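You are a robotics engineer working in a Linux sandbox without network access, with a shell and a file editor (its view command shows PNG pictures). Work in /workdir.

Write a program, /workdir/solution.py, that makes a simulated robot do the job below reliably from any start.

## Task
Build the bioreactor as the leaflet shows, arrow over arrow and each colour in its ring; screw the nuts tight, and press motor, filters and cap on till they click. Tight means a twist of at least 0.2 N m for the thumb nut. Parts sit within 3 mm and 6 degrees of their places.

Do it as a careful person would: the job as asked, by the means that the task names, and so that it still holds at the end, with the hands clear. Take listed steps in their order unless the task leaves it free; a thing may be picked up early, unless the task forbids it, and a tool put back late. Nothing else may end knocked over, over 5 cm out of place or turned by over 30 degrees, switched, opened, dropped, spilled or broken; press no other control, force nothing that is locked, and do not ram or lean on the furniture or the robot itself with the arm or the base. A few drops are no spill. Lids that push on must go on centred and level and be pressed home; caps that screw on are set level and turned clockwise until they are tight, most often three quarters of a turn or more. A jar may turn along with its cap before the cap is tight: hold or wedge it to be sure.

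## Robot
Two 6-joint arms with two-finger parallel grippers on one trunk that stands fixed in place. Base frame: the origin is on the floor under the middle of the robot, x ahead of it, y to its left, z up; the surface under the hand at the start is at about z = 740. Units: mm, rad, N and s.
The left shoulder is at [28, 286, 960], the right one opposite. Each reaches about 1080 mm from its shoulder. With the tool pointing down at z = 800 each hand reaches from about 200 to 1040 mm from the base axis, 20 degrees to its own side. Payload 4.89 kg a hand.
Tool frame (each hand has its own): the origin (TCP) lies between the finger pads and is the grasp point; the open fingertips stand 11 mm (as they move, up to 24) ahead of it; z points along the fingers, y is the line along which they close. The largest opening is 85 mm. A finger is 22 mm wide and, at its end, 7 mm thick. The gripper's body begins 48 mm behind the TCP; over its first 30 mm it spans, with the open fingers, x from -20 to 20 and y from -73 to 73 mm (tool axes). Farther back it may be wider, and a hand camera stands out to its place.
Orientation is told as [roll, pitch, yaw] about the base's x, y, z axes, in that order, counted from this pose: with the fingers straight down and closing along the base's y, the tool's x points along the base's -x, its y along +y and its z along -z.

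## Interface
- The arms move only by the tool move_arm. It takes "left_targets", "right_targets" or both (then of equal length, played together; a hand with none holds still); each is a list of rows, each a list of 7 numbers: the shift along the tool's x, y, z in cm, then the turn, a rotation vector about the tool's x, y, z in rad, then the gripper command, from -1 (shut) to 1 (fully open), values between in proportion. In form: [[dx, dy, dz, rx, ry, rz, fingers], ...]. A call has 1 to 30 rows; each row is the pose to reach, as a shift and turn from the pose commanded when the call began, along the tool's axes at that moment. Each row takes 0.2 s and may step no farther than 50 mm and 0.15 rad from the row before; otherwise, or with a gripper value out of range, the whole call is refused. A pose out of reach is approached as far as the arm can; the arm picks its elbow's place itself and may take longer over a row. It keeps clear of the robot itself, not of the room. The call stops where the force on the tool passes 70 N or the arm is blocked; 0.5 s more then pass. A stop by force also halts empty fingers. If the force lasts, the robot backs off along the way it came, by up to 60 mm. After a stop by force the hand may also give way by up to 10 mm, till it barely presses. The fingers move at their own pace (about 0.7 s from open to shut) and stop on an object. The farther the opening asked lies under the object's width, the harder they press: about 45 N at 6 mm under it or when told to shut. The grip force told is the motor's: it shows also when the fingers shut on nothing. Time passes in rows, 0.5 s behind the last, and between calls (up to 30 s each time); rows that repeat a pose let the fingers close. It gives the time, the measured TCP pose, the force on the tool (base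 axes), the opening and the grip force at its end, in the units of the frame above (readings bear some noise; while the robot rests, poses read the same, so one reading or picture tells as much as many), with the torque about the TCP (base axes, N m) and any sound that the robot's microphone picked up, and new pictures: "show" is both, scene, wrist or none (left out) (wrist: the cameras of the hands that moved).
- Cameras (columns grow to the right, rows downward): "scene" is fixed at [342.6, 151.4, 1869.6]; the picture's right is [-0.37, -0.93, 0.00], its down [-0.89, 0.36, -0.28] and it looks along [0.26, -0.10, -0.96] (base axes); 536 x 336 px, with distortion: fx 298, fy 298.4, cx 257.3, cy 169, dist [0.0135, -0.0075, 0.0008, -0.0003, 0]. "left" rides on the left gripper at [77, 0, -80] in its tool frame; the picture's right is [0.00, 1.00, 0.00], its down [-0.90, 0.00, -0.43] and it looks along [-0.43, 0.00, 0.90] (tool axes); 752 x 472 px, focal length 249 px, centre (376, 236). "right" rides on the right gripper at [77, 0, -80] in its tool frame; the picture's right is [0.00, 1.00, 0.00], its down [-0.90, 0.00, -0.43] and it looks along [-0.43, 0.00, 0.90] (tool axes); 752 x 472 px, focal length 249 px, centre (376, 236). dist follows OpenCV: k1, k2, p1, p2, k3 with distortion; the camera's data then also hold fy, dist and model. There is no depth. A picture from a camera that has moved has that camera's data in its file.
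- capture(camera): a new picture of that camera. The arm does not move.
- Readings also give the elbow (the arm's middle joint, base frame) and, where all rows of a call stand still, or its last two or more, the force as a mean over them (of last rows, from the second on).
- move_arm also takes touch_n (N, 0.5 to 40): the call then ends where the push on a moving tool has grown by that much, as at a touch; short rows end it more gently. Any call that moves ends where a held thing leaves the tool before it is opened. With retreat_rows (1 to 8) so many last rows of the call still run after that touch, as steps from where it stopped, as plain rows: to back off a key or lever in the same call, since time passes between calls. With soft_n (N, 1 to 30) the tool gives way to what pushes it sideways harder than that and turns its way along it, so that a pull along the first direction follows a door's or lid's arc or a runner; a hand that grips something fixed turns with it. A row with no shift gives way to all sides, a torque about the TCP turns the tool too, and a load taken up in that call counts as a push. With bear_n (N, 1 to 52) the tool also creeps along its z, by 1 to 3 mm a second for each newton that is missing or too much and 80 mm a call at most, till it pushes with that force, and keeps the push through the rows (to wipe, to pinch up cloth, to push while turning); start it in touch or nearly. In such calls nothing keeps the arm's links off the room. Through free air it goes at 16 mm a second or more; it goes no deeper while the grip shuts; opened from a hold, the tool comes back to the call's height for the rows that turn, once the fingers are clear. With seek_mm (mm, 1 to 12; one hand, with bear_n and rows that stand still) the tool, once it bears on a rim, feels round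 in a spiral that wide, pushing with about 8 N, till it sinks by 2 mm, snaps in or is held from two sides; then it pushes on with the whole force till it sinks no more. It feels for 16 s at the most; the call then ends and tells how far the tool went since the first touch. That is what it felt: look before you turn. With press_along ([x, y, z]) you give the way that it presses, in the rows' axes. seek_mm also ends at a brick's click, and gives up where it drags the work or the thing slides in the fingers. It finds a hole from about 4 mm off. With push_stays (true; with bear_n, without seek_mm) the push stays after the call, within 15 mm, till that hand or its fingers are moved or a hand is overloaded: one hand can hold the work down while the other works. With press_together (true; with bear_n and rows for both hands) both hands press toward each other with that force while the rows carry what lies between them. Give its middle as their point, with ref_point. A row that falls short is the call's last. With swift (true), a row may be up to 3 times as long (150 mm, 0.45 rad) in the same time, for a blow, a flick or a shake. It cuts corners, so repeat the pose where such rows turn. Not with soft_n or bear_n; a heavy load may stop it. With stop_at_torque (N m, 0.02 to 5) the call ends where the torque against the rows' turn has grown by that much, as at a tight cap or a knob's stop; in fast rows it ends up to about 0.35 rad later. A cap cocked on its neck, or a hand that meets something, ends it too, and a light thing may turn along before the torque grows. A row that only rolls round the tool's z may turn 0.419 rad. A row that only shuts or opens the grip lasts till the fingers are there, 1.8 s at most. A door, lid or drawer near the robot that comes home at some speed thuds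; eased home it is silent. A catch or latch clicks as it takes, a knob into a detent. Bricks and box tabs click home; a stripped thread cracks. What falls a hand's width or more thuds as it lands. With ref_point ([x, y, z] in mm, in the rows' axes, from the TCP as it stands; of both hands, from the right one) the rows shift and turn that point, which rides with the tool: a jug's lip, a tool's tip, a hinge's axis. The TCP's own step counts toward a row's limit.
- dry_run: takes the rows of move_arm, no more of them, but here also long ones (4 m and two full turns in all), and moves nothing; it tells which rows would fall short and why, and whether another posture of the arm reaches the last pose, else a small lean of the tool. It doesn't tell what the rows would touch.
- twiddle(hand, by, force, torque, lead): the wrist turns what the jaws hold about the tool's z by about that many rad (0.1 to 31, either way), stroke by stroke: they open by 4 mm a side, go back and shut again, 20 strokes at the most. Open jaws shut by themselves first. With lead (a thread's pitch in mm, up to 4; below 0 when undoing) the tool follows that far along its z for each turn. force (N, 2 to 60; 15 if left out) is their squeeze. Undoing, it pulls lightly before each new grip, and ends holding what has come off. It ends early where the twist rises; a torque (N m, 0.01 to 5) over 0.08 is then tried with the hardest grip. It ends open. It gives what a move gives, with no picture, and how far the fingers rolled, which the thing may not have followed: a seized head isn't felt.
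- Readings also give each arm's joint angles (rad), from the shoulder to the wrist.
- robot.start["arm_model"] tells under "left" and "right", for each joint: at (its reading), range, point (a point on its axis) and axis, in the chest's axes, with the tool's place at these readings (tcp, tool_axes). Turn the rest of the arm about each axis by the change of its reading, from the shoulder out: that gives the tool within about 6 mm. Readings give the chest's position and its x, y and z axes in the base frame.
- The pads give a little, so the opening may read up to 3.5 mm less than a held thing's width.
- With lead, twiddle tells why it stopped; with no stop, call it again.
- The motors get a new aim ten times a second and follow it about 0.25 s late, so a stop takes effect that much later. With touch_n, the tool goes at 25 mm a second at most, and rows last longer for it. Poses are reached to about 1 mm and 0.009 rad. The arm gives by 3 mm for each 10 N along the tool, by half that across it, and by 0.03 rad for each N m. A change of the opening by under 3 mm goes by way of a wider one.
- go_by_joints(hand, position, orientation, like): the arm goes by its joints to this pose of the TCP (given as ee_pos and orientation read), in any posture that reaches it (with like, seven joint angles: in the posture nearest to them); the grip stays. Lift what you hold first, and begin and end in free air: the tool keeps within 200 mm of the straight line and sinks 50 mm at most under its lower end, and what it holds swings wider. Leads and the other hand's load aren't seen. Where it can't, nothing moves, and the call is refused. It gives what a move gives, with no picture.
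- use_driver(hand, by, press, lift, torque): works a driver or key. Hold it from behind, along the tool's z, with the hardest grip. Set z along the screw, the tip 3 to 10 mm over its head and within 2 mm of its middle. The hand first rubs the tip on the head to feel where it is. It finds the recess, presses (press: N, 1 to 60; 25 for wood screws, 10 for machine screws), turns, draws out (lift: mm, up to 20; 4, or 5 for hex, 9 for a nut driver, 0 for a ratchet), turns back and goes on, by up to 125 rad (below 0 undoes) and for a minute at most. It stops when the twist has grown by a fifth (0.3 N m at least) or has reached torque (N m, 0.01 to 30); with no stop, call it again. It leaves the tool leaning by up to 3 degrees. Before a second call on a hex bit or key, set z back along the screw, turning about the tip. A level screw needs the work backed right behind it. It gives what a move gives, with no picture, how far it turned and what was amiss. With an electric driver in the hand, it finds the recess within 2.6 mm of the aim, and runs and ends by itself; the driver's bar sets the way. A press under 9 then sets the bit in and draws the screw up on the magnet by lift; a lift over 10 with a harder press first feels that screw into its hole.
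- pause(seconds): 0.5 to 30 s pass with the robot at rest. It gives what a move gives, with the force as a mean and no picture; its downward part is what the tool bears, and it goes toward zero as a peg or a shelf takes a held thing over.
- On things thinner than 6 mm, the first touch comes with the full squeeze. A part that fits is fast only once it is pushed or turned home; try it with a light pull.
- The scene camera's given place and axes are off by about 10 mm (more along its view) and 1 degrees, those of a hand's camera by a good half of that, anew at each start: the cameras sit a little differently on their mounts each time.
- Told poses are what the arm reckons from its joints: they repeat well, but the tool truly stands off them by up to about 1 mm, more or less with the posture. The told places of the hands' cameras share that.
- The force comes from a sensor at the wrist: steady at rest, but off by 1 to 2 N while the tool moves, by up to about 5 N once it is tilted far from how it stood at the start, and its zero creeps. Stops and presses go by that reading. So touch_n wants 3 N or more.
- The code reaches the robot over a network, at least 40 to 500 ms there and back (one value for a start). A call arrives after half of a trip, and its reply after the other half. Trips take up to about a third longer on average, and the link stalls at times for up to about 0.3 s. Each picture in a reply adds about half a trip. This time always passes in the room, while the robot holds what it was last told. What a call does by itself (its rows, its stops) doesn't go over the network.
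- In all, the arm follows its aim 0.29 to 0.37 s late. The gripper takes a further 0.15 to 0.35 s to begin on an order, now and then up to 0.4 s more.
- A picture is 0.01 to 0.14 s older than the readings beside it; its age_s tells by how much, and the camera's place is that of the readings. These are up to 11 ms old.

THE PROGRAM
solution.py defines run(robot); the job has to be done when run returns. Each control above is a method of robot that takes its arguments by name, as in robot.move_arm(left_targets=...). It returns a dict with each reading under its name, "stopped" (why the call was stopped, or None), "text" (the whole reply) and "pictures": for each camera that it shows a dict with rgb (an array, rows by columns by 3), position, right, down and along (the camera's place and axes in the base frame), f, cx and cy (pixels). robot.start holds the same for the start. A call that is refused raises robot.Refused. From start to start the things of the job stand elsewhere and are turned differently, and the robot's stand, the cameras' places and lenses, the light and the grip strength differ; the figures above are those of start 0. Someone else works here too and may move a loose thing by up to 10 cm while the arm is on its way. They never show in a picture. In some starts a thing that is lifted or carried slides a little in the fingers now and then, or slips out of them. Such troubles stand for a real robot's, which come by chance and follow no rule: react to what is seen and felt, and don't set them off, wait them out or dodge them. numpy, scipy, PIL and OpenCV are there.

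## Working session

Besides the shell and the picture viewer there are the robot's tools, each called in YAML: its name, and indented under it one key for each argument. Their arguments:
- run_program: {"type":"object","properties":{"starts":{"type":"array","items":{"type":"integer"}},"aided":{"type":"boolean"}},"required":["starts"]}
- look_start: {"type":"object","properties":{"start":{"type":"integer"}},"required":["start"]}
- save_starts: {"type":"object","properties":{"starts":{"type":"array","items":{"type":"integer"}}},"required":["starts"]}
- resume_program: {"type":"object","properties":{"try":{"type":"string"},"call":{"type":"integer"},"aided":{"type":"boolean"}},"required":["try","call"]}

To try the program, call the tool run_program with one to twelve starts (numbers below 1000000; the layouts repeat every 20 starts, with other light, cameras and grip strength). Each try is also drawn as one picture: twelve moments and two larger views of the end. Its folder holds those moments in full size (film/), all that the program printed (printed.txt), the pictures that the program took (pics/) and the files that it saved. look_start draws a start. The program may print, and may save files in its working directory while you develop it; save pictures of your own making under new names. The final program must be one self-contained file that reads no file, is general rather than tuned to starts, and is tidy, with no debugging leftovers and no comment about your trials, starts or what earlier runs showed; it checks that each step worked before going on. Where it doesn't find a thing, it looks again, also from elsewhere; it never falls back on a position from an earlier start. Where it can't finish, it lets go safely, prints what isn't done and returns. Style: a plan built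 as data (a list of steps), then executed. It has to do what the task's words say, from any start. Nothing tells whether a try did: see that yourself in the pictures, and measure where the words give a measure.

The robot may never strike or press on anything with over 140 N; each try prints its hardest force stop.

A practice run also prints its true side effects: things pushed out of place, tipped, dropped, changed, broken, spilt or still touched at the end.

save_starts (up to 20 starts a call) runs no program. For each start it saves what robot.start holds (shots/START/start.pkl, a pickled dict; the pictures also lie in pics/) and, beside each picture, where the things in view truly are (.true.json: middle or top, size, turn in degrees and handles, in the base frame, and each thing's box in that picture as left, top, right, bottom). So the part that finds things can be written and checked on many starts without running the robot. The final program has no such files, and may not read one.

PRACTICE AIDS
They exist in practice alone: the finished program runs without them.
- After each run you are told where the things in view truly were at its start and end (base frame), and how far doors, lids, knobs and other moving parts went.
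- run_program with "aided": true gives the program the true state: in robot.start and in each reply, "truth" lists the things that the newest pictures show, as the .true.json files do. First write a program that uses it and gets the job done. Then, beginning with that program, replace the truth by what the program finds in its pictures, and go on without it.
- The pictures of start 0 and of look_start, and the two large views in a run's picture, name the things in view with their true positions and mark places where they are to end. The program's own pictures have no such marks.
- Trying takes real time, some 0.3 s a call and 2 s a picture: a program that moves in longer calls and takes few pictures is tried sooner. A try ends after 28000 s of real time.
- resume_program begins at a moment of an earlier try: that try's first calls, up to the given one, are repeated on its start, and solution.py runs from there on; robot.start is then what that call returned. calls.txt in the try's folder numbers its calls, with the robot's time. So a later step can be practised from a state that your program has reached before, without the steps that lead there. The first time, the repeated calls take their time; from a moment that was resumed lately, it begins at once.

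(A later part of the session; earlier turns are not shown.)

View /workdir/tmp/a.png

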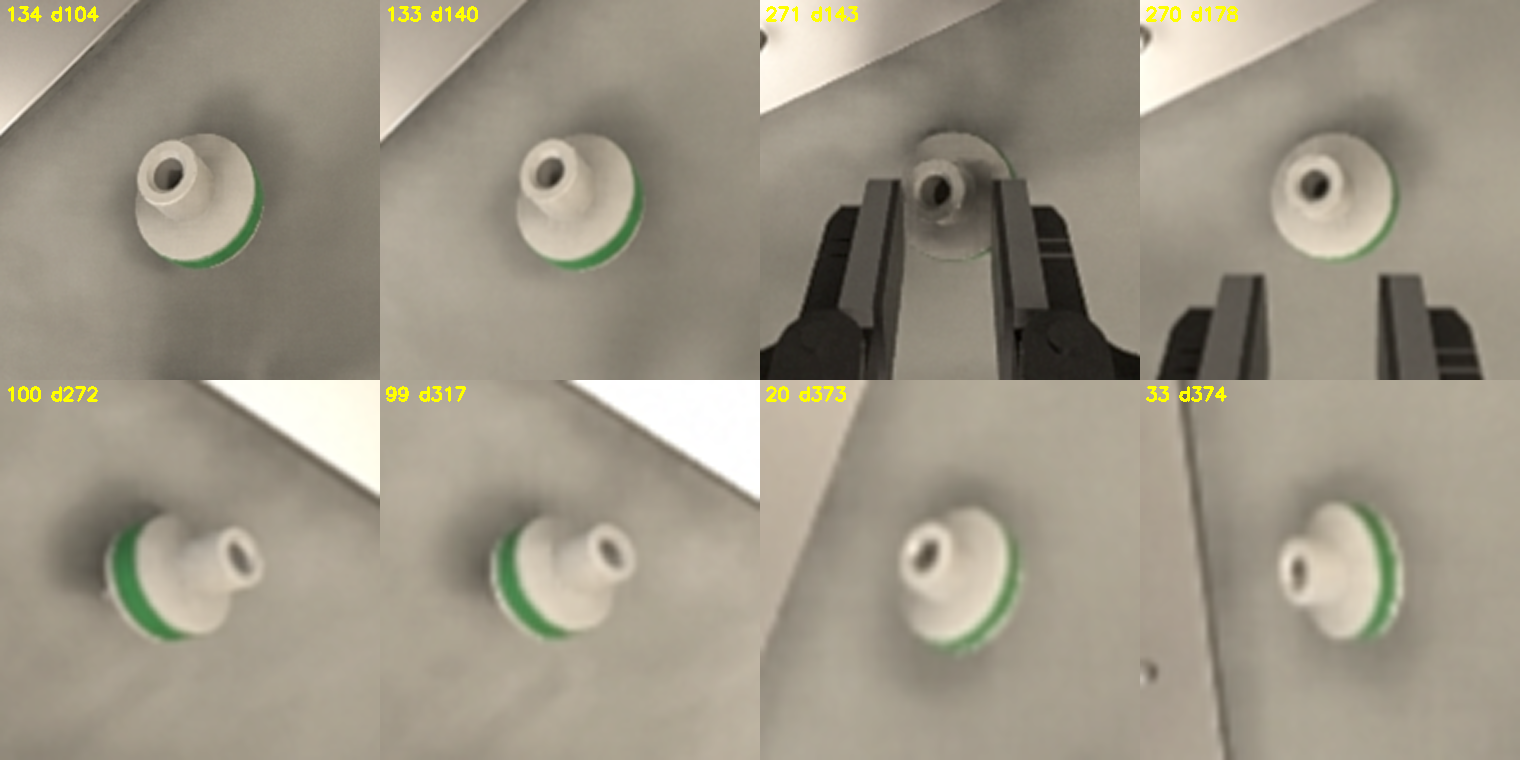

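View /workdir/tmp/b.png

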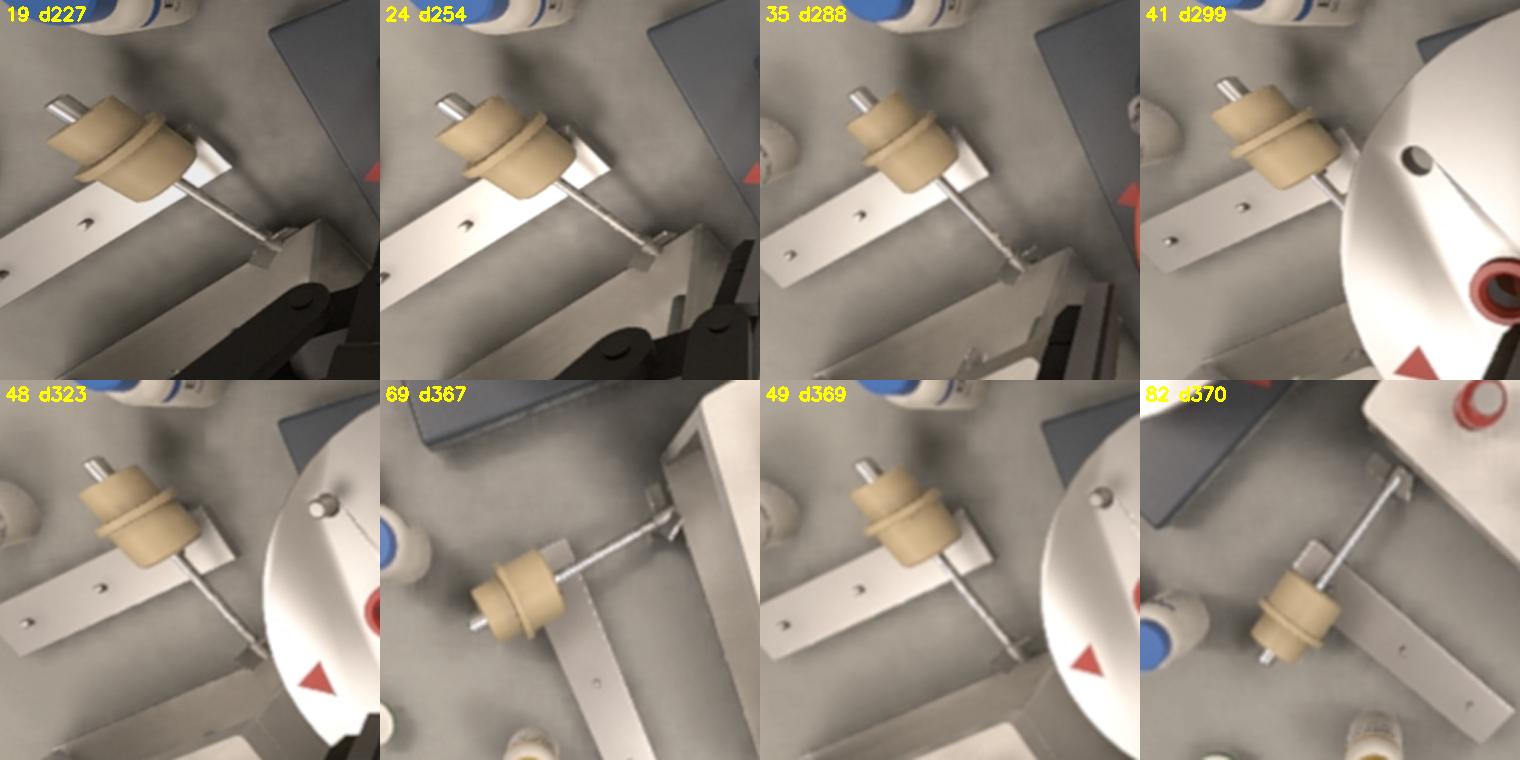

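```bash
cd /workdir && for r in runs/01[1-5]*; do grep -B4 -A3 "slipped" $r/calls.log | grep -v "in hand\|refit\|While" | sed "s|^|$(basename $r) |" | cut -c1-260; done
```

```text
013_start2 #33 l  n=1 [0,0,0,0,0,0,-1.0] -> t=137.6 p=[784.6,240.4,775.9] o=[-0.004,-0.002,-0.274] F=[0.6,-0.3,0.3] T=[0.01,0.02,-0.01] w=43.0 g=43.2
013_start2 #34 l  n=3 [0,-0.01,-2.5,0,0,0,-1.0] -> t=139.1 p=[784.0,240.5,800.9] o=[-0.004,-0.002,-0.274] F=[0.0,0.1,-4.6] T=[-0.01,-0.02,0.0] w=43.0 g=42.6
013_start2 #35 l show=wrist n=15 [-1.48,-25.67,-12.73,0,0,-0.2,-1.0] -> t=141.8 p=[781.5,227.1,948.2] o=[-0.007,-0.004,-0.265] F=[0.1,1.2,-1.4] T=[-0.1,-0.02,0.02] w=0.0 g=34.2 STOP=stopped in row 9 (left hand): the held thing left the tool
013_start2    >> PRINT head plate: the head plate slipped out of the fingers
013_start2 #36 l  n=1 [0,0,0,0,0,0,0.18] -> t=143.9 p=[781.4,226.9,950.3] o=[-0.003,-0.006,-0.267] F=[0.0,0.1,-0.4] T=[-0.01,0.0,-0.01] w=50.4 g=0.1
013_start2 #37 l show=wrist n=6 [-0.03,-0.02,-5.5,0,0,0,0.18] -> t=146.0 p=[781.1,226.8,1005.0] o=[-0.003,-0.006,-0.267] F=[-0.2,0.1,-0.6] T=[-0.02,-0.02,-0.01] w=50.4 g=0.0
013_start2    >> STATE 37 survey cpu 18 wall 156
013_start2 --
013_start2 #73 r show=wrist touch_n=5 n=12 [0.05,-0.09,5.55,-0.01,0,0,-0.34] -> t=277.4 p=[790.1,-405.4,879.0] o=[0.002,-0.001,-0.871] F=[0.1,0.2,0.2] T=[-0.02,0.02,-0.02] w=27.6 g=0.0
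013_start2 #74 r  n=1 [0,0,0,0,0,0,-1.0] -> t=279.4 p=[789.8,-405.4,877.9] o=[0.002,-0.001,-0.871] F=[0.0,0.2,-0.1] T=[-0.02,0.03,-0.01] w=16.1 g=42.5
013_start2 #75 r  n=10 [-0.01,0.02,-8.6,0,0,0,-1.0] -> t=282.5 p=[789.7,-405.5,963.0] o=[0.002,-0.001,-0.871] F=[-0.3,-0.2,-0.8] T=[0.02,-0.01,-0.03] w=0.0 g=34.7 STOP=stopped in row 10 (right hand): the held thing left the tool
013_start2    >> PRINT sampling pipe: the sampling pipe slipped out of the fingers
013_start2 #76 r  n=1 [0,0,0,0,0,0,-0.48] -> t=284.0 p=[789.6,-405.4,963.0] o=[0.002,-0.001,-0.871] F=[-0.5,-0.1,-0.8] T=[0.01,-0.06,-0.03] w=22.0 g=0.0
013_start2 #77 r show=wrist n=6 [-0.01,0.01,-5.5,0,0,0,-0.48] -> t=286.1 p=[789.5,-405.7,1018.8] o=[0.002,-0.001,-0.871] F=[0.3,0.6,-0.8] T=[-0.08,0.06,-0.04] w=22.0 g=0.1
013_start2    >> STATE 77 survey cpu 27 wall 292
014_start0 #51 l show=wrist touch_n=5 n=10 [0.03,0.05,4.78,0,0,0,-0.48] -> t=168.4 p=[539.0,433.9,839.6] o=[0.0,0.0,0.349] F=[-0.3,0.3,0.0] T=[-0.06,-0.04,0.0] w=21.6 g=0.1
014_start0 #52 l  n=1 [0,0,0,0,0,0,-1.0] -> t=169.9 p=[539.1,433.8,839.7] o=[-0.003,0.0,0.349] F=[0.1,-0.2,0.7] T=[-0.13,-0.09,0.0] w=11.6 g=44.9
014_start0 #53 l  n=3 [0,-0.01,-2.5,0,0,0,-1.0] -> t=171.2 p=[539.0,433.5,865.1] o=[0.0,0.0,0.349] F=[-0.3,-0.3,-0.8] T=[0.04,-0.04,-0.03] w=2.4 g=2.2
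014_start0    >> PRINT vessel: the vessel slipped
014_start0 #54 l  n=1 [-0.01,0.04,0.05,0,0,0,-1.0] -> t=172.3 p=[538.7,433.7,863.9] o=[0.0,0.0,0.349] F=[0.1,-0.1,-0.5] T=[-0.01,0.01,-0.02] w=0.0 g=36.0 STOP=stopped in row 1 (left hand): the held thing left the tool
014_start0 #55 l show=wrist n=6 [0,0,-5.5,0,0,0,-1.0] -> t=174.2 p=[538.6,433.6,919.8] o=[0.0,0.0,0.349] F=[0.0,0.6,-0.8] T=[-0.09,0.0,-0.01] w=0.0 g=36.1
014_start0    >> STATE 55 survey cpu 33 wall 228
014_start0 #56 r show=wrist n=1 [0,0,0,0,0,0,1.0] -> t=175.2 p=[438.7,-558.7,1060.9] o=[0.0,0.0,-0.18] F=[0.4,-0.5,0.0] T=[0.05,0.06,0.02] w=85.3 g=0.0
014_start4 #68 l  n=1 [0,0,0,0,0,0,-1.0] -> t=261.6 p=[576.1,470.5,839.3] o=[0.0,0.0,0.352] F=[-0.5,-0.7,0.0] T=[0.15,-0.04,-0.01] w=11.7 g=20.8 ['stops so far: 2, the hardest at 88 N']
014_start4 #69 l  n=3 [0,0,-2.5,0,0,0,-1.0] -> t=262.9 p=[575.7,470.8,864.2] o=[-0.007,0.0,0.353] F=[-0.3,-0.1,-3.7] T=[-0.13,-0.11,-0.03] w=11.7 g=21.4 ['stops so far: 2, the hardest at 88 N']
014_start4 #70 l show=wrist n=25 [3.31,-53.75,-2.91,-0.01,0,0.84,-1.0] -> t=268.9 p=[737.0,-46.8,938.3] o=[0.007,-0.012,-0.491] F=[-1.1,-0.7,-3.1] T=[-0.14,-0.1,-0.03] w=10.9 g=21.4 STOP=stopped in row 25 (left hand): the held thing left the tool ['stops so fa
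014_start4    >> PRINT vessel: the vessel slipped
014_start4 #71 l  n=1 [0,0,0,0,0,0,-0.6] -> t=270.6 p=[739.1,-46.2,940.0] o=[0.009,-0.012,-0.494] F=[2.4,-0.2,0.2] T=[-0.03,0.02,-0.09] w=17.6 g=2.0 ['stops so far: 2, the hardest at 88 N']
014_start4 #72 l show=wrist n=6 [-0.07,0.05,-5.5,0,0,0,-0.6] -> t=272.6 p=[737.7,-46.9,993.8] o=[0.014,-0.01,-0.492] F=[-0.5,-0.1,-3.6] T=[-0.13,-0.05,-0.04] w=18.3 g=2.7 ['stops so far: 2, the hardest at 88 N']
014_start4    >> STATE 72 survey cpu 45 wall 362
```

```bash
cd /workdir && ./lg 014_start3 "step temperature" | grep -v "confirm" | head -120 | cut -c1-190; echo; ./lg 014_start10 "step temperature" | head -70 | cut -c1-190
```

```text
 >> step temperature probe right 9.6 pitch 12
#154 r P -> t=460.3 p=[822.8,-375.9,945.1] o=[-0.002,-0.21,0.761] F=[0.1,1.1,0.0] Tz=-0.01 w=27.5 g=0.1
 >> refit temperature probe 0.83 [-0.08 -0.15 -0. ] 2.2689
#155 r P touch_n=5 -> t=463.7 p=[821.7,-376.0,887.8] o=[-0.002,-0.209,0.752] F=[-0.2,0.7,-0.2] Tz=-0.01 w=27.5 g=0.2
 >> refit temperature probe 0.66 [-0.19 -0.24 -0. ] 2.2689
#156 r -> t=465.3 p=[821.6,-376.0,887.7] o=[-0.002,-0.209,0.751] F=[-0.1,1.0,-0.5] Tz=0.0 w=16.0 g=31.1
#157 r -> t=468.0 p=[821.5,-376.0,981.8] o=[-0.002,-0.209,0.751] F=[-0.2,1.0,-1.1] Tz=-0.03 w=16.0 g=30.2
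#158 r P -> t=472.4 p=[833.8,-28.0,1004.9] o=[0.004,-0.21,1.67] F=[-0.1,0.1,-0.6] Tz=0.02 w=16.0 g=31.0
 >> in hand 0.61 [-0.8 -0. 0.1] [-0. 0. 0.] 0.69 [-9.7 0.5 2.2] [-0.005 -0.095 0.001]
 >> refit head plate 0.73 [ 0.23 0.36 -0. ] -0.0014
#159 r P -> t=473.8 p=[833.2,-28.7,995.3] o=[0.004,-0.21,1.67] F=[0.2,0.1,-0.4] Tz=0.04 w=16.0 g=31.3
 >> in hand 0.68 [-0.1 -0. 0. ] [ 0. -0. -0.] 0.72 [-3.6 -0.2 0.4] [ 0.002 -0.034 -0. ]
 >> refit head plate 0.73 [-0.07 0.12 -0. ] -0.0009
#160 r touch_n=5 -> t=475.4 p=[833.0,-28.6,992.9] o=[-0.004,-0.204,1.672] F=[0.2,0.6,-0.3] Tz=0.04 w=16.0 g=30.9
#161 r touch_n=5 -> t=476.5 p=[833.1,-28.9,990.5] o=[-0.004,-0.213,1.672] F=[0.3,0.4,-0.1] Tz=0.05 w=16.0 g=31.2
#162 r touch_n=5 -> t=483.2 p=[833.2,-28.1,908.5] o=[0.002,-0.206,1.67] F=[-0.1,0.6,2.4] Tz=0.04 w=16.0 g=31.3
#163 r touch_n=5 -> t=484.6 p=[833.2,-28.2,908.5] o=[0.004,-0.206,1.67] F=[0.1,0.7,1.2] Tz=0.03 w=16.0 g=30.9 STOP=2 touch
 >> lowered [-0.02 0.38 -1.27] [-0.003 0.004 0. ]
#164 r -> t=486.4 p=[833.2,-28.1,908.5] o=[0.004,-0.206,1.67] F=[0.3,0.7,-0.3] Tz=0.05 w=21.8 g=0.1
#165 r P -> t=488.3 p=[833.3,-28.0,963.7] o=[0.002,-0.206,1.67] F=[0.4,0.8,-0.6] Tz=0.02 w=21.8 g=0.1
 >> refit head plate 0.76 [ 0.33 -0.18 -0. ] 0.0001
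 >> refit temperature probe 0.76 [ 0.06 -0.52 -0. ] 0.0
 >> STATE 165 oxygen probe cpu 68 wall 758
 >> step oxygen probe right 10.2 pitch 0
#166 r P -> t=494.2 p=[821.5,-324.1,943.2] o=[0.005,0.0,-0.817] F=[-0.1,0.7,0.0] Tz=0.03 w=27.5 g=0.1
 >> refit oxygen probe 0.75 [-0.31 -0.46 -0. ] 0.6981
#167 r P touch_n=5 -> t=497.4 p=[821.1,-323.8,885.9] o=[-0.003,-0.002,-0.817] F=[0.5,0.9,0.2] Tz=0.03 w=27.5 g=0.1
 >> refit oxygen probe 0.68 [-0.29 -0.35 -0. ] 0.6981
#168 r -> t=499.0 p=[821.1,-323.8,886.0] o=[-0.003,-0.002,-0.817] F=[0.2,1.1,0.3] Tz=0.02 w=16.0 g=30.8
#169 r -> t=501.7 p=[821.3,-324.1,980.1] o=[-0.003,-0.002,-0.817] F=[-0.4,0.2,-1.1] Tz=0.0 w=16.0 g=30.9
#170 r P -> t=506.7 p=[798.1,-9.4,1003.6] o=[0.005,0.002,0.625] F=[-0.2,0.5,-0.6] Tz=0.02 w=16.0 g=30.6
 >> in hand 0.49 [ 0. -0.1 0. ] [ 0. -0. -0.] 0.61 [-6.6 -0.1 -0.5] [-0. -0.065 -0.001]
 >> refit head plate 0.73 [-0.67 -0.09 -0. ] 0.0035
#171 r P -> t=508.5 p=[799.1,-8.8,992.6] o=[-0.003,0.063,0.63] F=[-0.1,0.5,-0.4] Tz=0.02 w=16.0 g=31.1
 >> in hand 0.67 [-0. -0. -0.] [ 0. -0. -0.] 0.68 [ 1.2 -0. -0.3] [ 0. 0.012 -0. ]
 >> refit head plate 0.71 [-0.06 -0.23 -0. ] 0.0017
#172 r touch_n=5 -> t=510.0 p=[799.1,-8.8,990.7] o=[-0.003,0.063,0.63] F=[0.2,0.5,0.0] Tz=0.02 w=16.0 g=31.0
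#173 r touch_n=5 -> t=511.1 p=[797.9,-9.4,988.0] o=[0.006,0.061,0.63] F=[0.5,0.2,-0.3] Tz=0.02 w=16.0 g=30.8
#174 r touch_n=5 -> t=512.7 p=[799.0,-9.0,986.7] o=[0.004,0.061,0.63] F=[0.1,0.1,0.1] Tz=0.01 w=16.0 g=31.2 STOP=5 touch
 >> lowered [ 0.33 0.12 79.51] [ 0.004 0.001 -0.001]
#175 r bear_n=8 seek_mm=3 -> t=530.0 p=[800.0,-6.5,984.5] o=[-0.005,0.061,0.618] F=[0.1,0.1,7.0] Tz=0.02 w=15.6 g=31.0 ['the right tool went since the first touch: [1.1, 2.6, -2.3]']
 >> sought [ 1.33 2.62 77.31]
#176 r P -> t=531.3 p=[800.1,-6.5,997.3] o=[0.0,0.063,0.634] F=[-0.2,0.2,-0.6] Tz=0.0 w=15.6 g=31.0
 >> in hand 0.45 [-0.2 -0. -0. ] [ 0. -0. 0.] 0.62 [ 1.8 -0.7 -1.6] [ 0.008 0.017 -0. ]
 >> refit head plate 0.78 [ 0.08 0.29 -0. ] -0.0003
#177 r P -> t=532.8 p=[798.2,-9.4,991.7] o=[0.007,0.047,0.625] F=[0.0,0.3,-0.7] Tz=0.02 w=15.6 g=30.8
 >> in hand 0.68 [-0.1 -0. -0. ] [ 0. 0. -0.] 0.68 [ 1.1 -0.1 -0.6] [0.001 0.011 0. ]
 >> refit head plate 0.75 [-0.12 -0.34 -0. ] -0.0006
#178 r touch_n=5 -> t=534.3 p=[798.8,-9.5,989.5] o=[0.007,0.047,0.634] F=[0.4,0.8,-0.4] Tz=0.02 w=15.6 g=31.0
#179 r touch_n=5 -> t=535.4 p=[798.9,-9.3,987.4] o=[0.007,0.047,0.625] F=[0.3,0.7,-0.7] Tz=0.03 w=15.6 g=30.6
#180 r touch_n=5 -> t=537.1 p=[797.8,-9.6,984.7] o=[0.009,0.04,0.633] F=[0.4,0.4,0.5] Tz=0.02 w=15.6 g=31.1 STOP=6 touch
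 >> lowered [-0.6 -0.11 79.14] [ 0.004 -0.004 0.004]
#181 r bear_n=8 seek_mm=4 -> t=554.4 p=[798.1,-9.5,982.8] o=[0.007,0.04,0.64] F=[0.2,0.2,6.8] Tz=0.01 w=15.6 g=31.0 ['the right tool went since the first touch: [0.4, 0.0, -2.0]']
 >> sought [-0.3 -0.01 77.24]
#182 r P -> t=555.7 p=[797.5,-10.4,996.0] o=[0.007,0.04,0.632] F=[0.0,0.6,-0.6] Tz=0.0 w=15.6 g=30.9
 >> in hand 0.53 [ 0.1 -0. 0. ] [ 0. 0. -0.] 0.61 [ 2.4 -0.1 -1.6] [0.001 0.024 0. ]
 >> refit head plate 0.75 [-0.43 0.26 -0. ] -0.0006
#183 r P -> t=557.0 p=[797.5,-8.8,991.6] o=[0.004,0.047,0.623] F=[0.0,0.3,-0.7] Tz=0.03 w=15.6 g=30.9
 >> in hand 0.53 [ 0.1 -0. 0. ] [ 0. 0. -0.] 0.63 [ 1.3 -0.1 -1.9] [0.001 0.012 0. ]
 >> refit head plate 0.75 [ 0.19 0.19 -0. ] -0.0009
#184 r touch_n=5 -> t=558.5 p=[799.0,-8.6,989.2] o=[0.017,0.044,0.632] F=[0.0,0.1,-0.6] Tz=0.02 w=15.6 g=30.9
#185 r touch_n=5 -> t=559.6 p=[797.4,-9.2,986.9] o=[0.005,0.049,0.623] F=[0.2,0.0,-0.4] Tz=0.02 w=15.6 g=31.0
#186 r touch_n=5 -> t=561.9 p=[798.5,-8.7,983.0] o=[0.007,0.042,0.63] F=[0.6,0.4,0.3] Tz=0.03 w=15.6 g=31.3 STOP=7 touch
 >> lowered [ 0.3 0.22 77.43] [ 0.001 -0.003 0.002]
#187 r bear_n=8 seek_mm=5 -> t=579.2 p=[793.8,-9.5,981.4] o=[-0.002,0.044,0.612] F=[0.5,-2.5,6.2] Tz=0.03 w=15.6 g=30.6 ['the right tool went since the first touch: [-5.0, -0.7, -1.5]']
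 >> sought [-4.4 -0.58 75.83]
#188 r P -> t=580.5 p=[792.4,-9.0,995.4] o=[0.009,0.043,0.613] F=[0.1,0.0,-1.3] Tz=-0.01 w=15.6 g=30.8
 >> PRINT oxygen probe: the oxygen probe does not go in
#189 r -> t=585.5 p=[820.3,-324.0,978.2] o=[0.011,0.042,-0.825] F=[0.2,0.0,-1.0] Tz=0.04 w=15.6 g=30.6
#190 r touch_n=5 -> t=587.2 p=[820.9,-324.9,966.9] o=[0.009,0.051,-0.817] F=[0.4,-0.1,-1.0] Tz=0.03 w=15.6 g=30.5
#191 r touch_n=5 -> t=588.6 p=[822.0,-323.9,963.8] o=[0.002,0.04,-0.817] F=[0.1,0.0,-0.7] Tz=0.03 w=15.6 g=30.9
#192 r touch_n=5 -> t=595.3 p=[821.5,-324.3,880.5] o=[0.008,0.051,-0.817] F=[0.1,0.1,-0.7] Tz=0.04 w=15.6 g=31.0
#193 r touch_n=5 -> t=596.8 p=[821.5,-324.3,880.3] o=[0.008,0.051,-0.817] F=[0.1,0.0,0.3] Tz=0.04 w=15.6 g=31.2 STOP=5 touch
 >> lowered [-0.01 0.13 -3.27] [0.004 0.004 0.001]
#194 r -> t=598.1 p=[821.5,-324.3,880.3] o=[0.008,0.051,-0.817] F=[0.1,0.1,0.0] Tz=0.04 w=21.8 g=0.1
#195 r P -> t=600.0 p=[821.4,-324.1,935.2] o=[0.008,0.051,-0.817] F=[0.0,0.2,-0.6] Tz=0.02 w=21.8 g=0.0
 >> STATE 195 survey cpu 71 wall 983
 >> locate oxygen probe [(0.27), (0.77)] [ 821.4 -324.1 768. ] 0
 >> locate sparger [(0.23), (0.57)] [ 826.9 -423.6 764. ] 0
 >> STATE 208 oxygen probe cpu 75 wall 1032
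 >> step oxygen probe right 10.1 pitch 0
#210 r P -> t=654.4 p=[820.3,-322.8,943.2] o=[0.0,0.003,-0.815] F=[-0.4,0.4,0.1] Tz=0.02 w=27.5 g=0.1
 >> refit oxygen probe 0.73 [ 0.15 -0.4 -0. ] 0.6981
#211 r P touch_n=5 -> t=657.6 p=[821.8,-324.8,886.6] o=[0.0,0.002,-0.815] F=[-0.2,0.3,-0.2] Tz=0.03 w=27.5 g=0.1
 >> refit oxygen probe 0.7 [ 0.21 -0.76 -0. ] 0.6981
#212 r -> t=659.3 p=[821.8,-324.8,886.6] o=[0.0,0.002,-0.815] F=[-0.6,0.1,-0.3] Tz=0.03 w=15.6 g=30.4
#213 r -> t=662.0 p=[821.1,-324.6,980.9] o=[0.0,0.002,-0.815] F=[-0.4,0.0,-1.3] Tz=0.01 w=15.6 g=30.8
#214 r P -> t=666.9 p=[799.4,-9.5,1002.1] o=[-0.002,0.003,0.627] F=[-0.2,0.1,-0.8] Tz=0.02 w=15.6 g=31.1
 >> in hand 0.49 [ 0. -0.1 0. ] [ 0. -0. -0.] 0.64 [-6.5 -1.1 -0.2] [ 0.01 -0.064 0. ]
 >> refit head plate 0.72 [-0.38 0.31 -0. ] 0.0044
#215 r P -> t=668.5 p=[798.6,-9.3,994.4] o=[0.012,0.063,0.644] F=[0.3,-0.1,-1.0] Tz=0.03 w=15.6 g=30.9
 >> in hand 0.68 [ 0. 0. -0.] [ 0. 0. -0.] 0.67 [ 0.6 0. -0.3] [0. 0.005 0.002]
 >> refit head plate 0.7 [-0.28 -0.16 -0. ] -0.0055
#216 r touch_n=5 -> t=670.1 p=[797.2,-9.7,992.0] o=[0.009,0.07,0.635] F=[0.0,-0.1,-0.8] Tz=0.03 w=15.6 g=31.3
#217 r touch_n=5 -> t=671.2 p=[798.1,-8.6,989.9] o=[0.012,0.061,0.635] F=[-0.3,0.4,-0.8] Tz=0.02 w=15.6 g=30.7
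#218 r touch_n=5 -> t=673.0 p=[798.5,-9.8,987.2] o=[0.009,0.07,0.635] F=[-0.5,-0.1,0.0] Tz=0.03 w=15.6 g=31.1 STOP=6 touch
 >> lowered [ 0.58 -0.56 79.19] [-0.004 0.003 0.001]
#219 r bear_n=8 seek_mm=3 -> t=690.3 p=[800.6,-10.5,984.6] o=[0.014,0.065,0.611] F=[0.0,2.3,6.3] Tz=0.01 w=15.6 g=30.6 ['the right tool went since the first touch: [2.5, -0.6, -2.4]']
 >> sought [ 2.68 -1.26 76.59]
#220 r P -> t=691.6 p=[800.3,-11.4,999.6] o=[0.008,0.072,0.628] F=[0.2,0.1,-1.5] Tz=0.0 w=15.6 g=30.7
 >> in hand 0.55 [-0.1 0. -0. ] [-0. 0. 0.] 0.60 [ 0.8 0.3 -0.7] [-0.003 0.007 -0. ]
 >> refit head plate 0.76 [ 0.28 -0.06 -0. ] 0.0101
#221 r P -> t=693.2 p=[798.3,-10.3,993.4] o=[0.007,0.057,0.644] F=[0.3,0.1,-1.1] Tz=0.02 w=15.6 g=30.4
 >> in hand 0.58 [-0.1 -0. -0. ] [-0. 0. -0.] 0.64 [ 1. 0.1 -1.6] [-0.001 0.009 -0. ]
 >> refit head plate 0.74 [-0.01 0.2 -0. ] -0.0011
#222 r touch_n=5 -> t=694.8 p=[798.2,-9.2,991.8] o=[0.012,0.068,0.644] F=[0.1,-0.3,-0.9] Tz=0.02 w=15.6 g=30.7
#223 r touch_n=5 -> t=695.9 p=[798.4,-9.5,988.2] o=[0.012,0.068,0.644] F=[0.0,0.0,-0.8] Tz=0.03 w=15.6 g=30.5
#224 r touch_n=5 -> t=697.9 p=[798.2,-9.5,985.0] o=[0.012,0.068,0.644] F=[0.5,0.1,-0.2] Tz=0.03 w=15.6 g=30.6 STOP=7 touch
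 >> lowered [ 0.04 -0. 77.04] [0. 0.003 0.001]
#225 r bear_n=8 seek_mm=4 -> t=715.2 p=[798.2,-9.8,982.8] o=[0.009,0.059,0.63] F=[-0.1,0.7,6.0] Tz=0.02 w=15.6 g=30.7 ['the right tool went since the first touch: [0.2, -0.2, -2.1]']
 >> sought [ 0.04 -0.3 74.84]
#226 r P -> t=716.5 p=[798.3,-9.9,998.8] o=[0.008,0.065,0.641] F=[-0.1,0.0,-1.1] Tz=0.02 w=15.6 g=30.6
 >> in hand 0.49 [ 0. -0.3 -0. ] [ 0.001 0. -0. ] 0.56 [ 5.8 -0.5 -2.3] [0.006 0.056 0.001]
 >> refit head plate 0.76 [-0.24 -0.01 -0. ] 0.002
#227 r P -> t=717.8 p=[797.2,-9.5,994.9] o=[0.009,0.065,0.649] F=[-0.3,-0.1,-1.2] Tz=0.03 w=15.6 g=31.2
 >> in hand 0.50 [-0.1 -0.2 -0. ] [ 0.001 -0. -0. ] 0.65 [ 0.4 -0.6 -2.7] [ 0.008 0.003 -0. ]
 >> refit head plate 0.76 [ 0.03 -0.16 -0. ] -0.0051
#228 r touch_n=5 -> t=719.5 p=[798.0,-9.8,988.1] o=[0.023,0.068,0.639] F=[-0.1,0.4,-1.3] Tz=0.04 w=15.6 g=30.2
#229 r touch_n=5 -> t=720.6 p=[798.2,-9.8,986.3] o=[0.017,0.058,0.639] F=[-0.4,0.1,-1.2] Tz=0.03 w=15.6 g=30.8
#230 r touch_n=5 -> t=722.5 p=[798.6,-9.5,982.9] o=[0.016,0.061,0.639] F=[0.2,0.9,0.1] Tz=0.02 w=15.6 g=30.5 STOP=7 touch

 >> step temperature probe right 9.5 pitch 12
#291 r P -> t=906.0 p=[827.1,-417.4,945.3] o=[-0.002,-0.206,0.725] F=[-1.1,0.3,0.4] Tz=-0.03 w=28.0 g=0.0
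 >> refit temperature probe 0.83 [ 0.37 0.23 -0. ] 2.2689
#292 r P touch_n=5 -> t=909.6 p=[829.2,-416.5,886.9] o=[0.006,-0.213,0.723] F=[-0.1,0.5,0.0] Tz=-0.02 w=28.0 g=0.0
 >> refit temperature probe 0.68 [ 0.4 0.36 -0. ] 2.2689
#293 r -> t=911.5 p=[829.2,-416.5,887.0] o=[0.004,-0.213,0.723] F=[-0.6,0.2,0.5] Tz=-0.02 w=16.0 g=26.3
#294 r -> t=914.4 p=[828.8,-416.5,981.3] o=[0.004,-0.213,0.723] F=[-0.7,0.6,-0.4] Tz=-0.05 w=16.0 g=25.6
#295 r P -> t=919.5 p=[819.2,27.1,1001.9] o=[0.003,-0.208,1.551] F=[-0.3,0.6,-0.2] Tz=-0.01 w=16.0 g=26.0
 >> in hand 0.69 [-0.6 -0.1 0.1] [ 0. -0. -0.] 0.82 [-9.2 -0.3 2.4] [ 0.003 -0.09 -0.001]
 >> refit head plate 0.73 [ 0.31 0.33 -0. ] -0.0026
#296 r P -> t=921.2 p=[820.1,28.2,996.2] o=[-0.002,-0.124,1.554] F=[-0.3,0.1,-0.2] Tz=0.0 w=16.0 g=25.9
 >> in hand 0.81 [0. 0.1 0. ] [-0.001 0. 0. ] 0.82 [0.4 0.2 0. ] [-0.002 0.004 0. ]
 >> refit head plate 0.74 [-0.1 0.04 -0. ] 0.0018
#297 r touch_n=5 -> t=922.9 p=[820.9,27.8,993.2] o=[0.009,-0.126,1.543] F=[-0.4,0.5,-0.7] Tz=-0.01 w=16.0 g=25.5
#298 r touch_n=5 -> t=924.4 p=[820.6,28.2,990.9] o=[0.0,-0.124,1.543] F=[-0.6,0.4,-0.4] Tz=-0.01 w=16.0 g=25.9
#299 r touch_n=5 -> t=926.3 p=[820.2,28.6,987.2] o=[0.0,-0.122,1.553] F=[-0.3,0.5,0.6] Tz=-0.01 w=16.0 g=24.9 STOP=6 touch
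 >> lowered [-0.22 0.35 77.54] [-0.001 -0.002 0.004]
#300 r bear_n=8 seek_mm=3 -> t=943.7 p=[821.7,27.4,981.0] o=[-0.005,-0.124,1.545] F=[-0.4,1.4,0.9] Tz=-0.01 w=15.5 g=25.9 STOP=1 it sank and bears again, or is held from two sides ['the righ
 >> sought [ 1.28 -0.85 71.34]
#301 r P -> t=945.1 p=[822.1,27.6,1004.3] o=[-0.005,-0.124,1.545] F=[-0.6,0.1,-0.4] Tz=-0.03 w=15.5 g=25.6
 >> in hand 0.58 [-0. 0.2 0. ] [-0.001 0. 0. ] 0.77 [ 1.6 0.6 -2.5] [-0.006 0.019 0.001]
 >> refit head plate 0.77 [-0.02 -0.02 -0. ] -0.0008
#302 r P -> t=947.0 p=[820.5,28.0,993.4] o=[0.0,-0.141,1.545] F=[-0.6,0.6,0.1] Tz=-0.01 w=15.5 g=25.5
 >> in hand 0.77 [-0. -0.1 0. ] [ 0. -0. -0.] 0.77 [ 0.5 -0.2 -0. ] [0.001 0.006 0. ]
 >> refit head plate 0.77 [ 0.03 -0.17 -0. ] 0.0006
#303 r touch_n=5 -> t=948.7 p=[820.4,27.8,990.9] o=[-0.009,-0.138,1.555] F=[-0.5,0.1,0.1] Tz=0.0 w=15.5 g=26.1
#304 r touch_n=5 -> t=950.0 p=[819.5,27.1,988.6] o=[-0.002,-0.15,1.545] F=[-0.6,0.1,-0.5] Tz=-0.02 w=15.5 g=25.5
#305 r touch_n=5 -> t=952.2 p=[820.2,28.0,985.3] o=[0.0,-0.141,1.553] F=[-0.6,0.4,0.8] Tz=-0.01 w=15.5 g=25.5 STOP=7 touch
 >> lowered [-0.05 0.3 77.92] [-0.001 0.003 0.004]
#306 r bear_n=8 seek_mm=4 -> t=969.6 p=[819.5,28.8,979.0] o=[0.002,-0.149,1.554] F=[2.2,0.2,8.0] Tz=0.03 w=16.0 g=25.5 ['the right tool went since the first touch: [-0.4, 0.9, -6.3]']
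 >> sought [-0.75 1.1 71.62]
#307 r P -> t=971.1 p=[819.2,29.5,997.8] o=[0.016,-0.15,1.552] F=[-0.2,0.1,-0.5] Tz=-0.03 w=16.0 g=26.2
 >> in hand 0.35 [-0.2 -0.5 0. ] [ 0.001 0. -0. ] 0.76 [ 2.7 -1.6 -2.5] [ 0.016 0.032 -0.003]
 >> refit head plate 0.74 [-0.03 0.17 -0. ] 0.0015
#308 r P -> t=972.8 p=[820.6,27.4,991.8] o=[0.009,-0.174,1.545] F=[-1.1,0.7,0.1] Tz=-0.04 w=16.0 g=25.9
 >> in hand 0.75 [-0. -0. 0.] [ 0. 0. -0.] 0.77 [ 3.9 -0.2 -1.4] [ 0.002 0.043 -0. ]
 >> refit head plate 0.74 [-0.09 -0.14 -0. ] -0.0011
#309 r touch_n=5 -> t=974.5 p=[820.3,26.9,989.0] o=[0.009,-0.174,1.545] F=[-0.7,0.5,0.1] Tz=0.0 w=15.5 g=25.8
#310 r touch_n=5 -> t=975.7 p=[820.0,27.2,986.8] o=[0.017,-0.176,1.543] F=[-0.5,0.5,-0.2] Tz=0.0 w=15.5 g=26.4
#311 r touch_n=5 -> t=978.2 p=[820.2,27.2,979.0] o=[0.019,-0.17,1.552] F=[-0.2,0.6,0.2] Tz=0.01 w=15.5 g=25.3 STOP=9 touch
 >> lowered [-0.17 0.17 73.6 ] [-0.004 0.005 0.007]
#312 r bear_n=8 seek_mm=5 -> t=995.6 p=[821.3,21.9,977.5] o=[0.015,-0.175,1.552] F=[-0.5,1.6,6.0] Tz=-0.01 w=16.0 g=26.0 ['the right tool went since the first touch: [1.4, -5.3, -1.4]']
 >> sought [ 0.93 -5.13 72.1 ]
#313 r P -> t=997.1 p=[821.7,21.2,995.4] o=[0.017,-0.169,1.552] F=[-1.1,0.9,-0.2] Tz=-0.02 w=16.0 g=25.6
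 >> PRINT temperature probe: the temperature probe does not go in
#314 r -> t=1002.4 p=[830.2,-416.8,976.4] o=[0.016,-0.181,0.726] F=[-0.6,0.1,0.1] Tz=-0.02 w=16.0 g=25.3
#315 r touch_n=5 -> t=1003.9 p=[829.1,-416.4,967.4] o=[0.012,-0.173,0.717] F=[-1.2,0.4,0.1] Tz=-0.02 w=16.0 g=25.9
#316 r touch_n=5 -> t=1005.1 p=[830.0,-416.7,965.5] o=[0.012,-0.173,0.717] F=[-1.2,0.4,-0.1] Tz=-0.01 w=16.0 g=26.1
#317 r touch_n=5 -> t=1007.2 p=[829.1,-416.2,961.2] o=[0.011,-0.173,0.726] F=[-0.6,0.3,1.0] Tz=-0.03 w=16.0 g=26.2 STOP=7 touch
 >> lowered [-0.34 0.21 77.79] [-0.003 -0.001 0.004]
#318 r bear_n=8 seek_mm=4 -> t=1024.6 p=[828.9,-416.4,959.0] o=[0.016,-0.18,0.709] F=[0.1,1.6,8.4] Tz=-0.03 w=15.5 g=26.2 ['the right tool went since the first touch: [-0.2, 0.0, -2.1]']
#319 r -> t=1026.9 p=[828.9,-416.5,959.2] o=[0.015,-0.18,0.71] F=[-0.7,0.6,0.1] Tz=-0.03 w=21.5 g=0.0
#320 r P -> t=1029.0 p=[828.7,-416.3,1009.7] o=[0.01,-0.171,0.728] F=[-0.9,0.1,-0.3] Tz=-0.04 w=21.5 g=0.1
 >> STATE 320 survey cpu 79 wall 2345
 >> confirm sparger 0.43 [ 0.5 -0.1 0. ]
 >> locate temperature probe [(0.25), (0.35), (0.38)] [835.3 -38.3 826.5] 59
 >> locate sparger [(0.19), (0.58)] [ 833. -464.7 764. ] 0
 >> locate temperature probe [(0.21), (0.35), (0.32)] [ 832.7 -413.8 768. ] 0
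 >> locate temperature probe [(0.27), (0.35), (0.39)] [ 868.4 -417.2 963.1] 160
 >> STATE 359 temperature probe cpu 95 wall 2514
 >> PRINT temperature probe: the temperature probe is nowhere to be seen
 >> STATE 359 survey cpu 95 wall 2514
 >> confirm condenser 0.42 [ 0.1 -0.2 -0. ]
 >> locate temperature probe [(0.21), (0.34), (0.38)] [864.5 -19.1 819.2] 53
 >> locate condenser [(0.23), (0.57)] [ 880.4 -408.6 832. ] 0
 >> locate temperature probe [(0.2), (0.34), (0.35)] [816.1 85.5 957.1] 148
 >> locate temperature probe [(0.25), (0.35), (0.27)] [ 830.9 -414.5 768. ] 0
 >> STATE 399 temperature probe cpu 109 wall 2700
 >> PRINT temperature probe: the temperature probe is nowhere to be seen
 >> STATE 399 survey cpu 109 wall 2700
```

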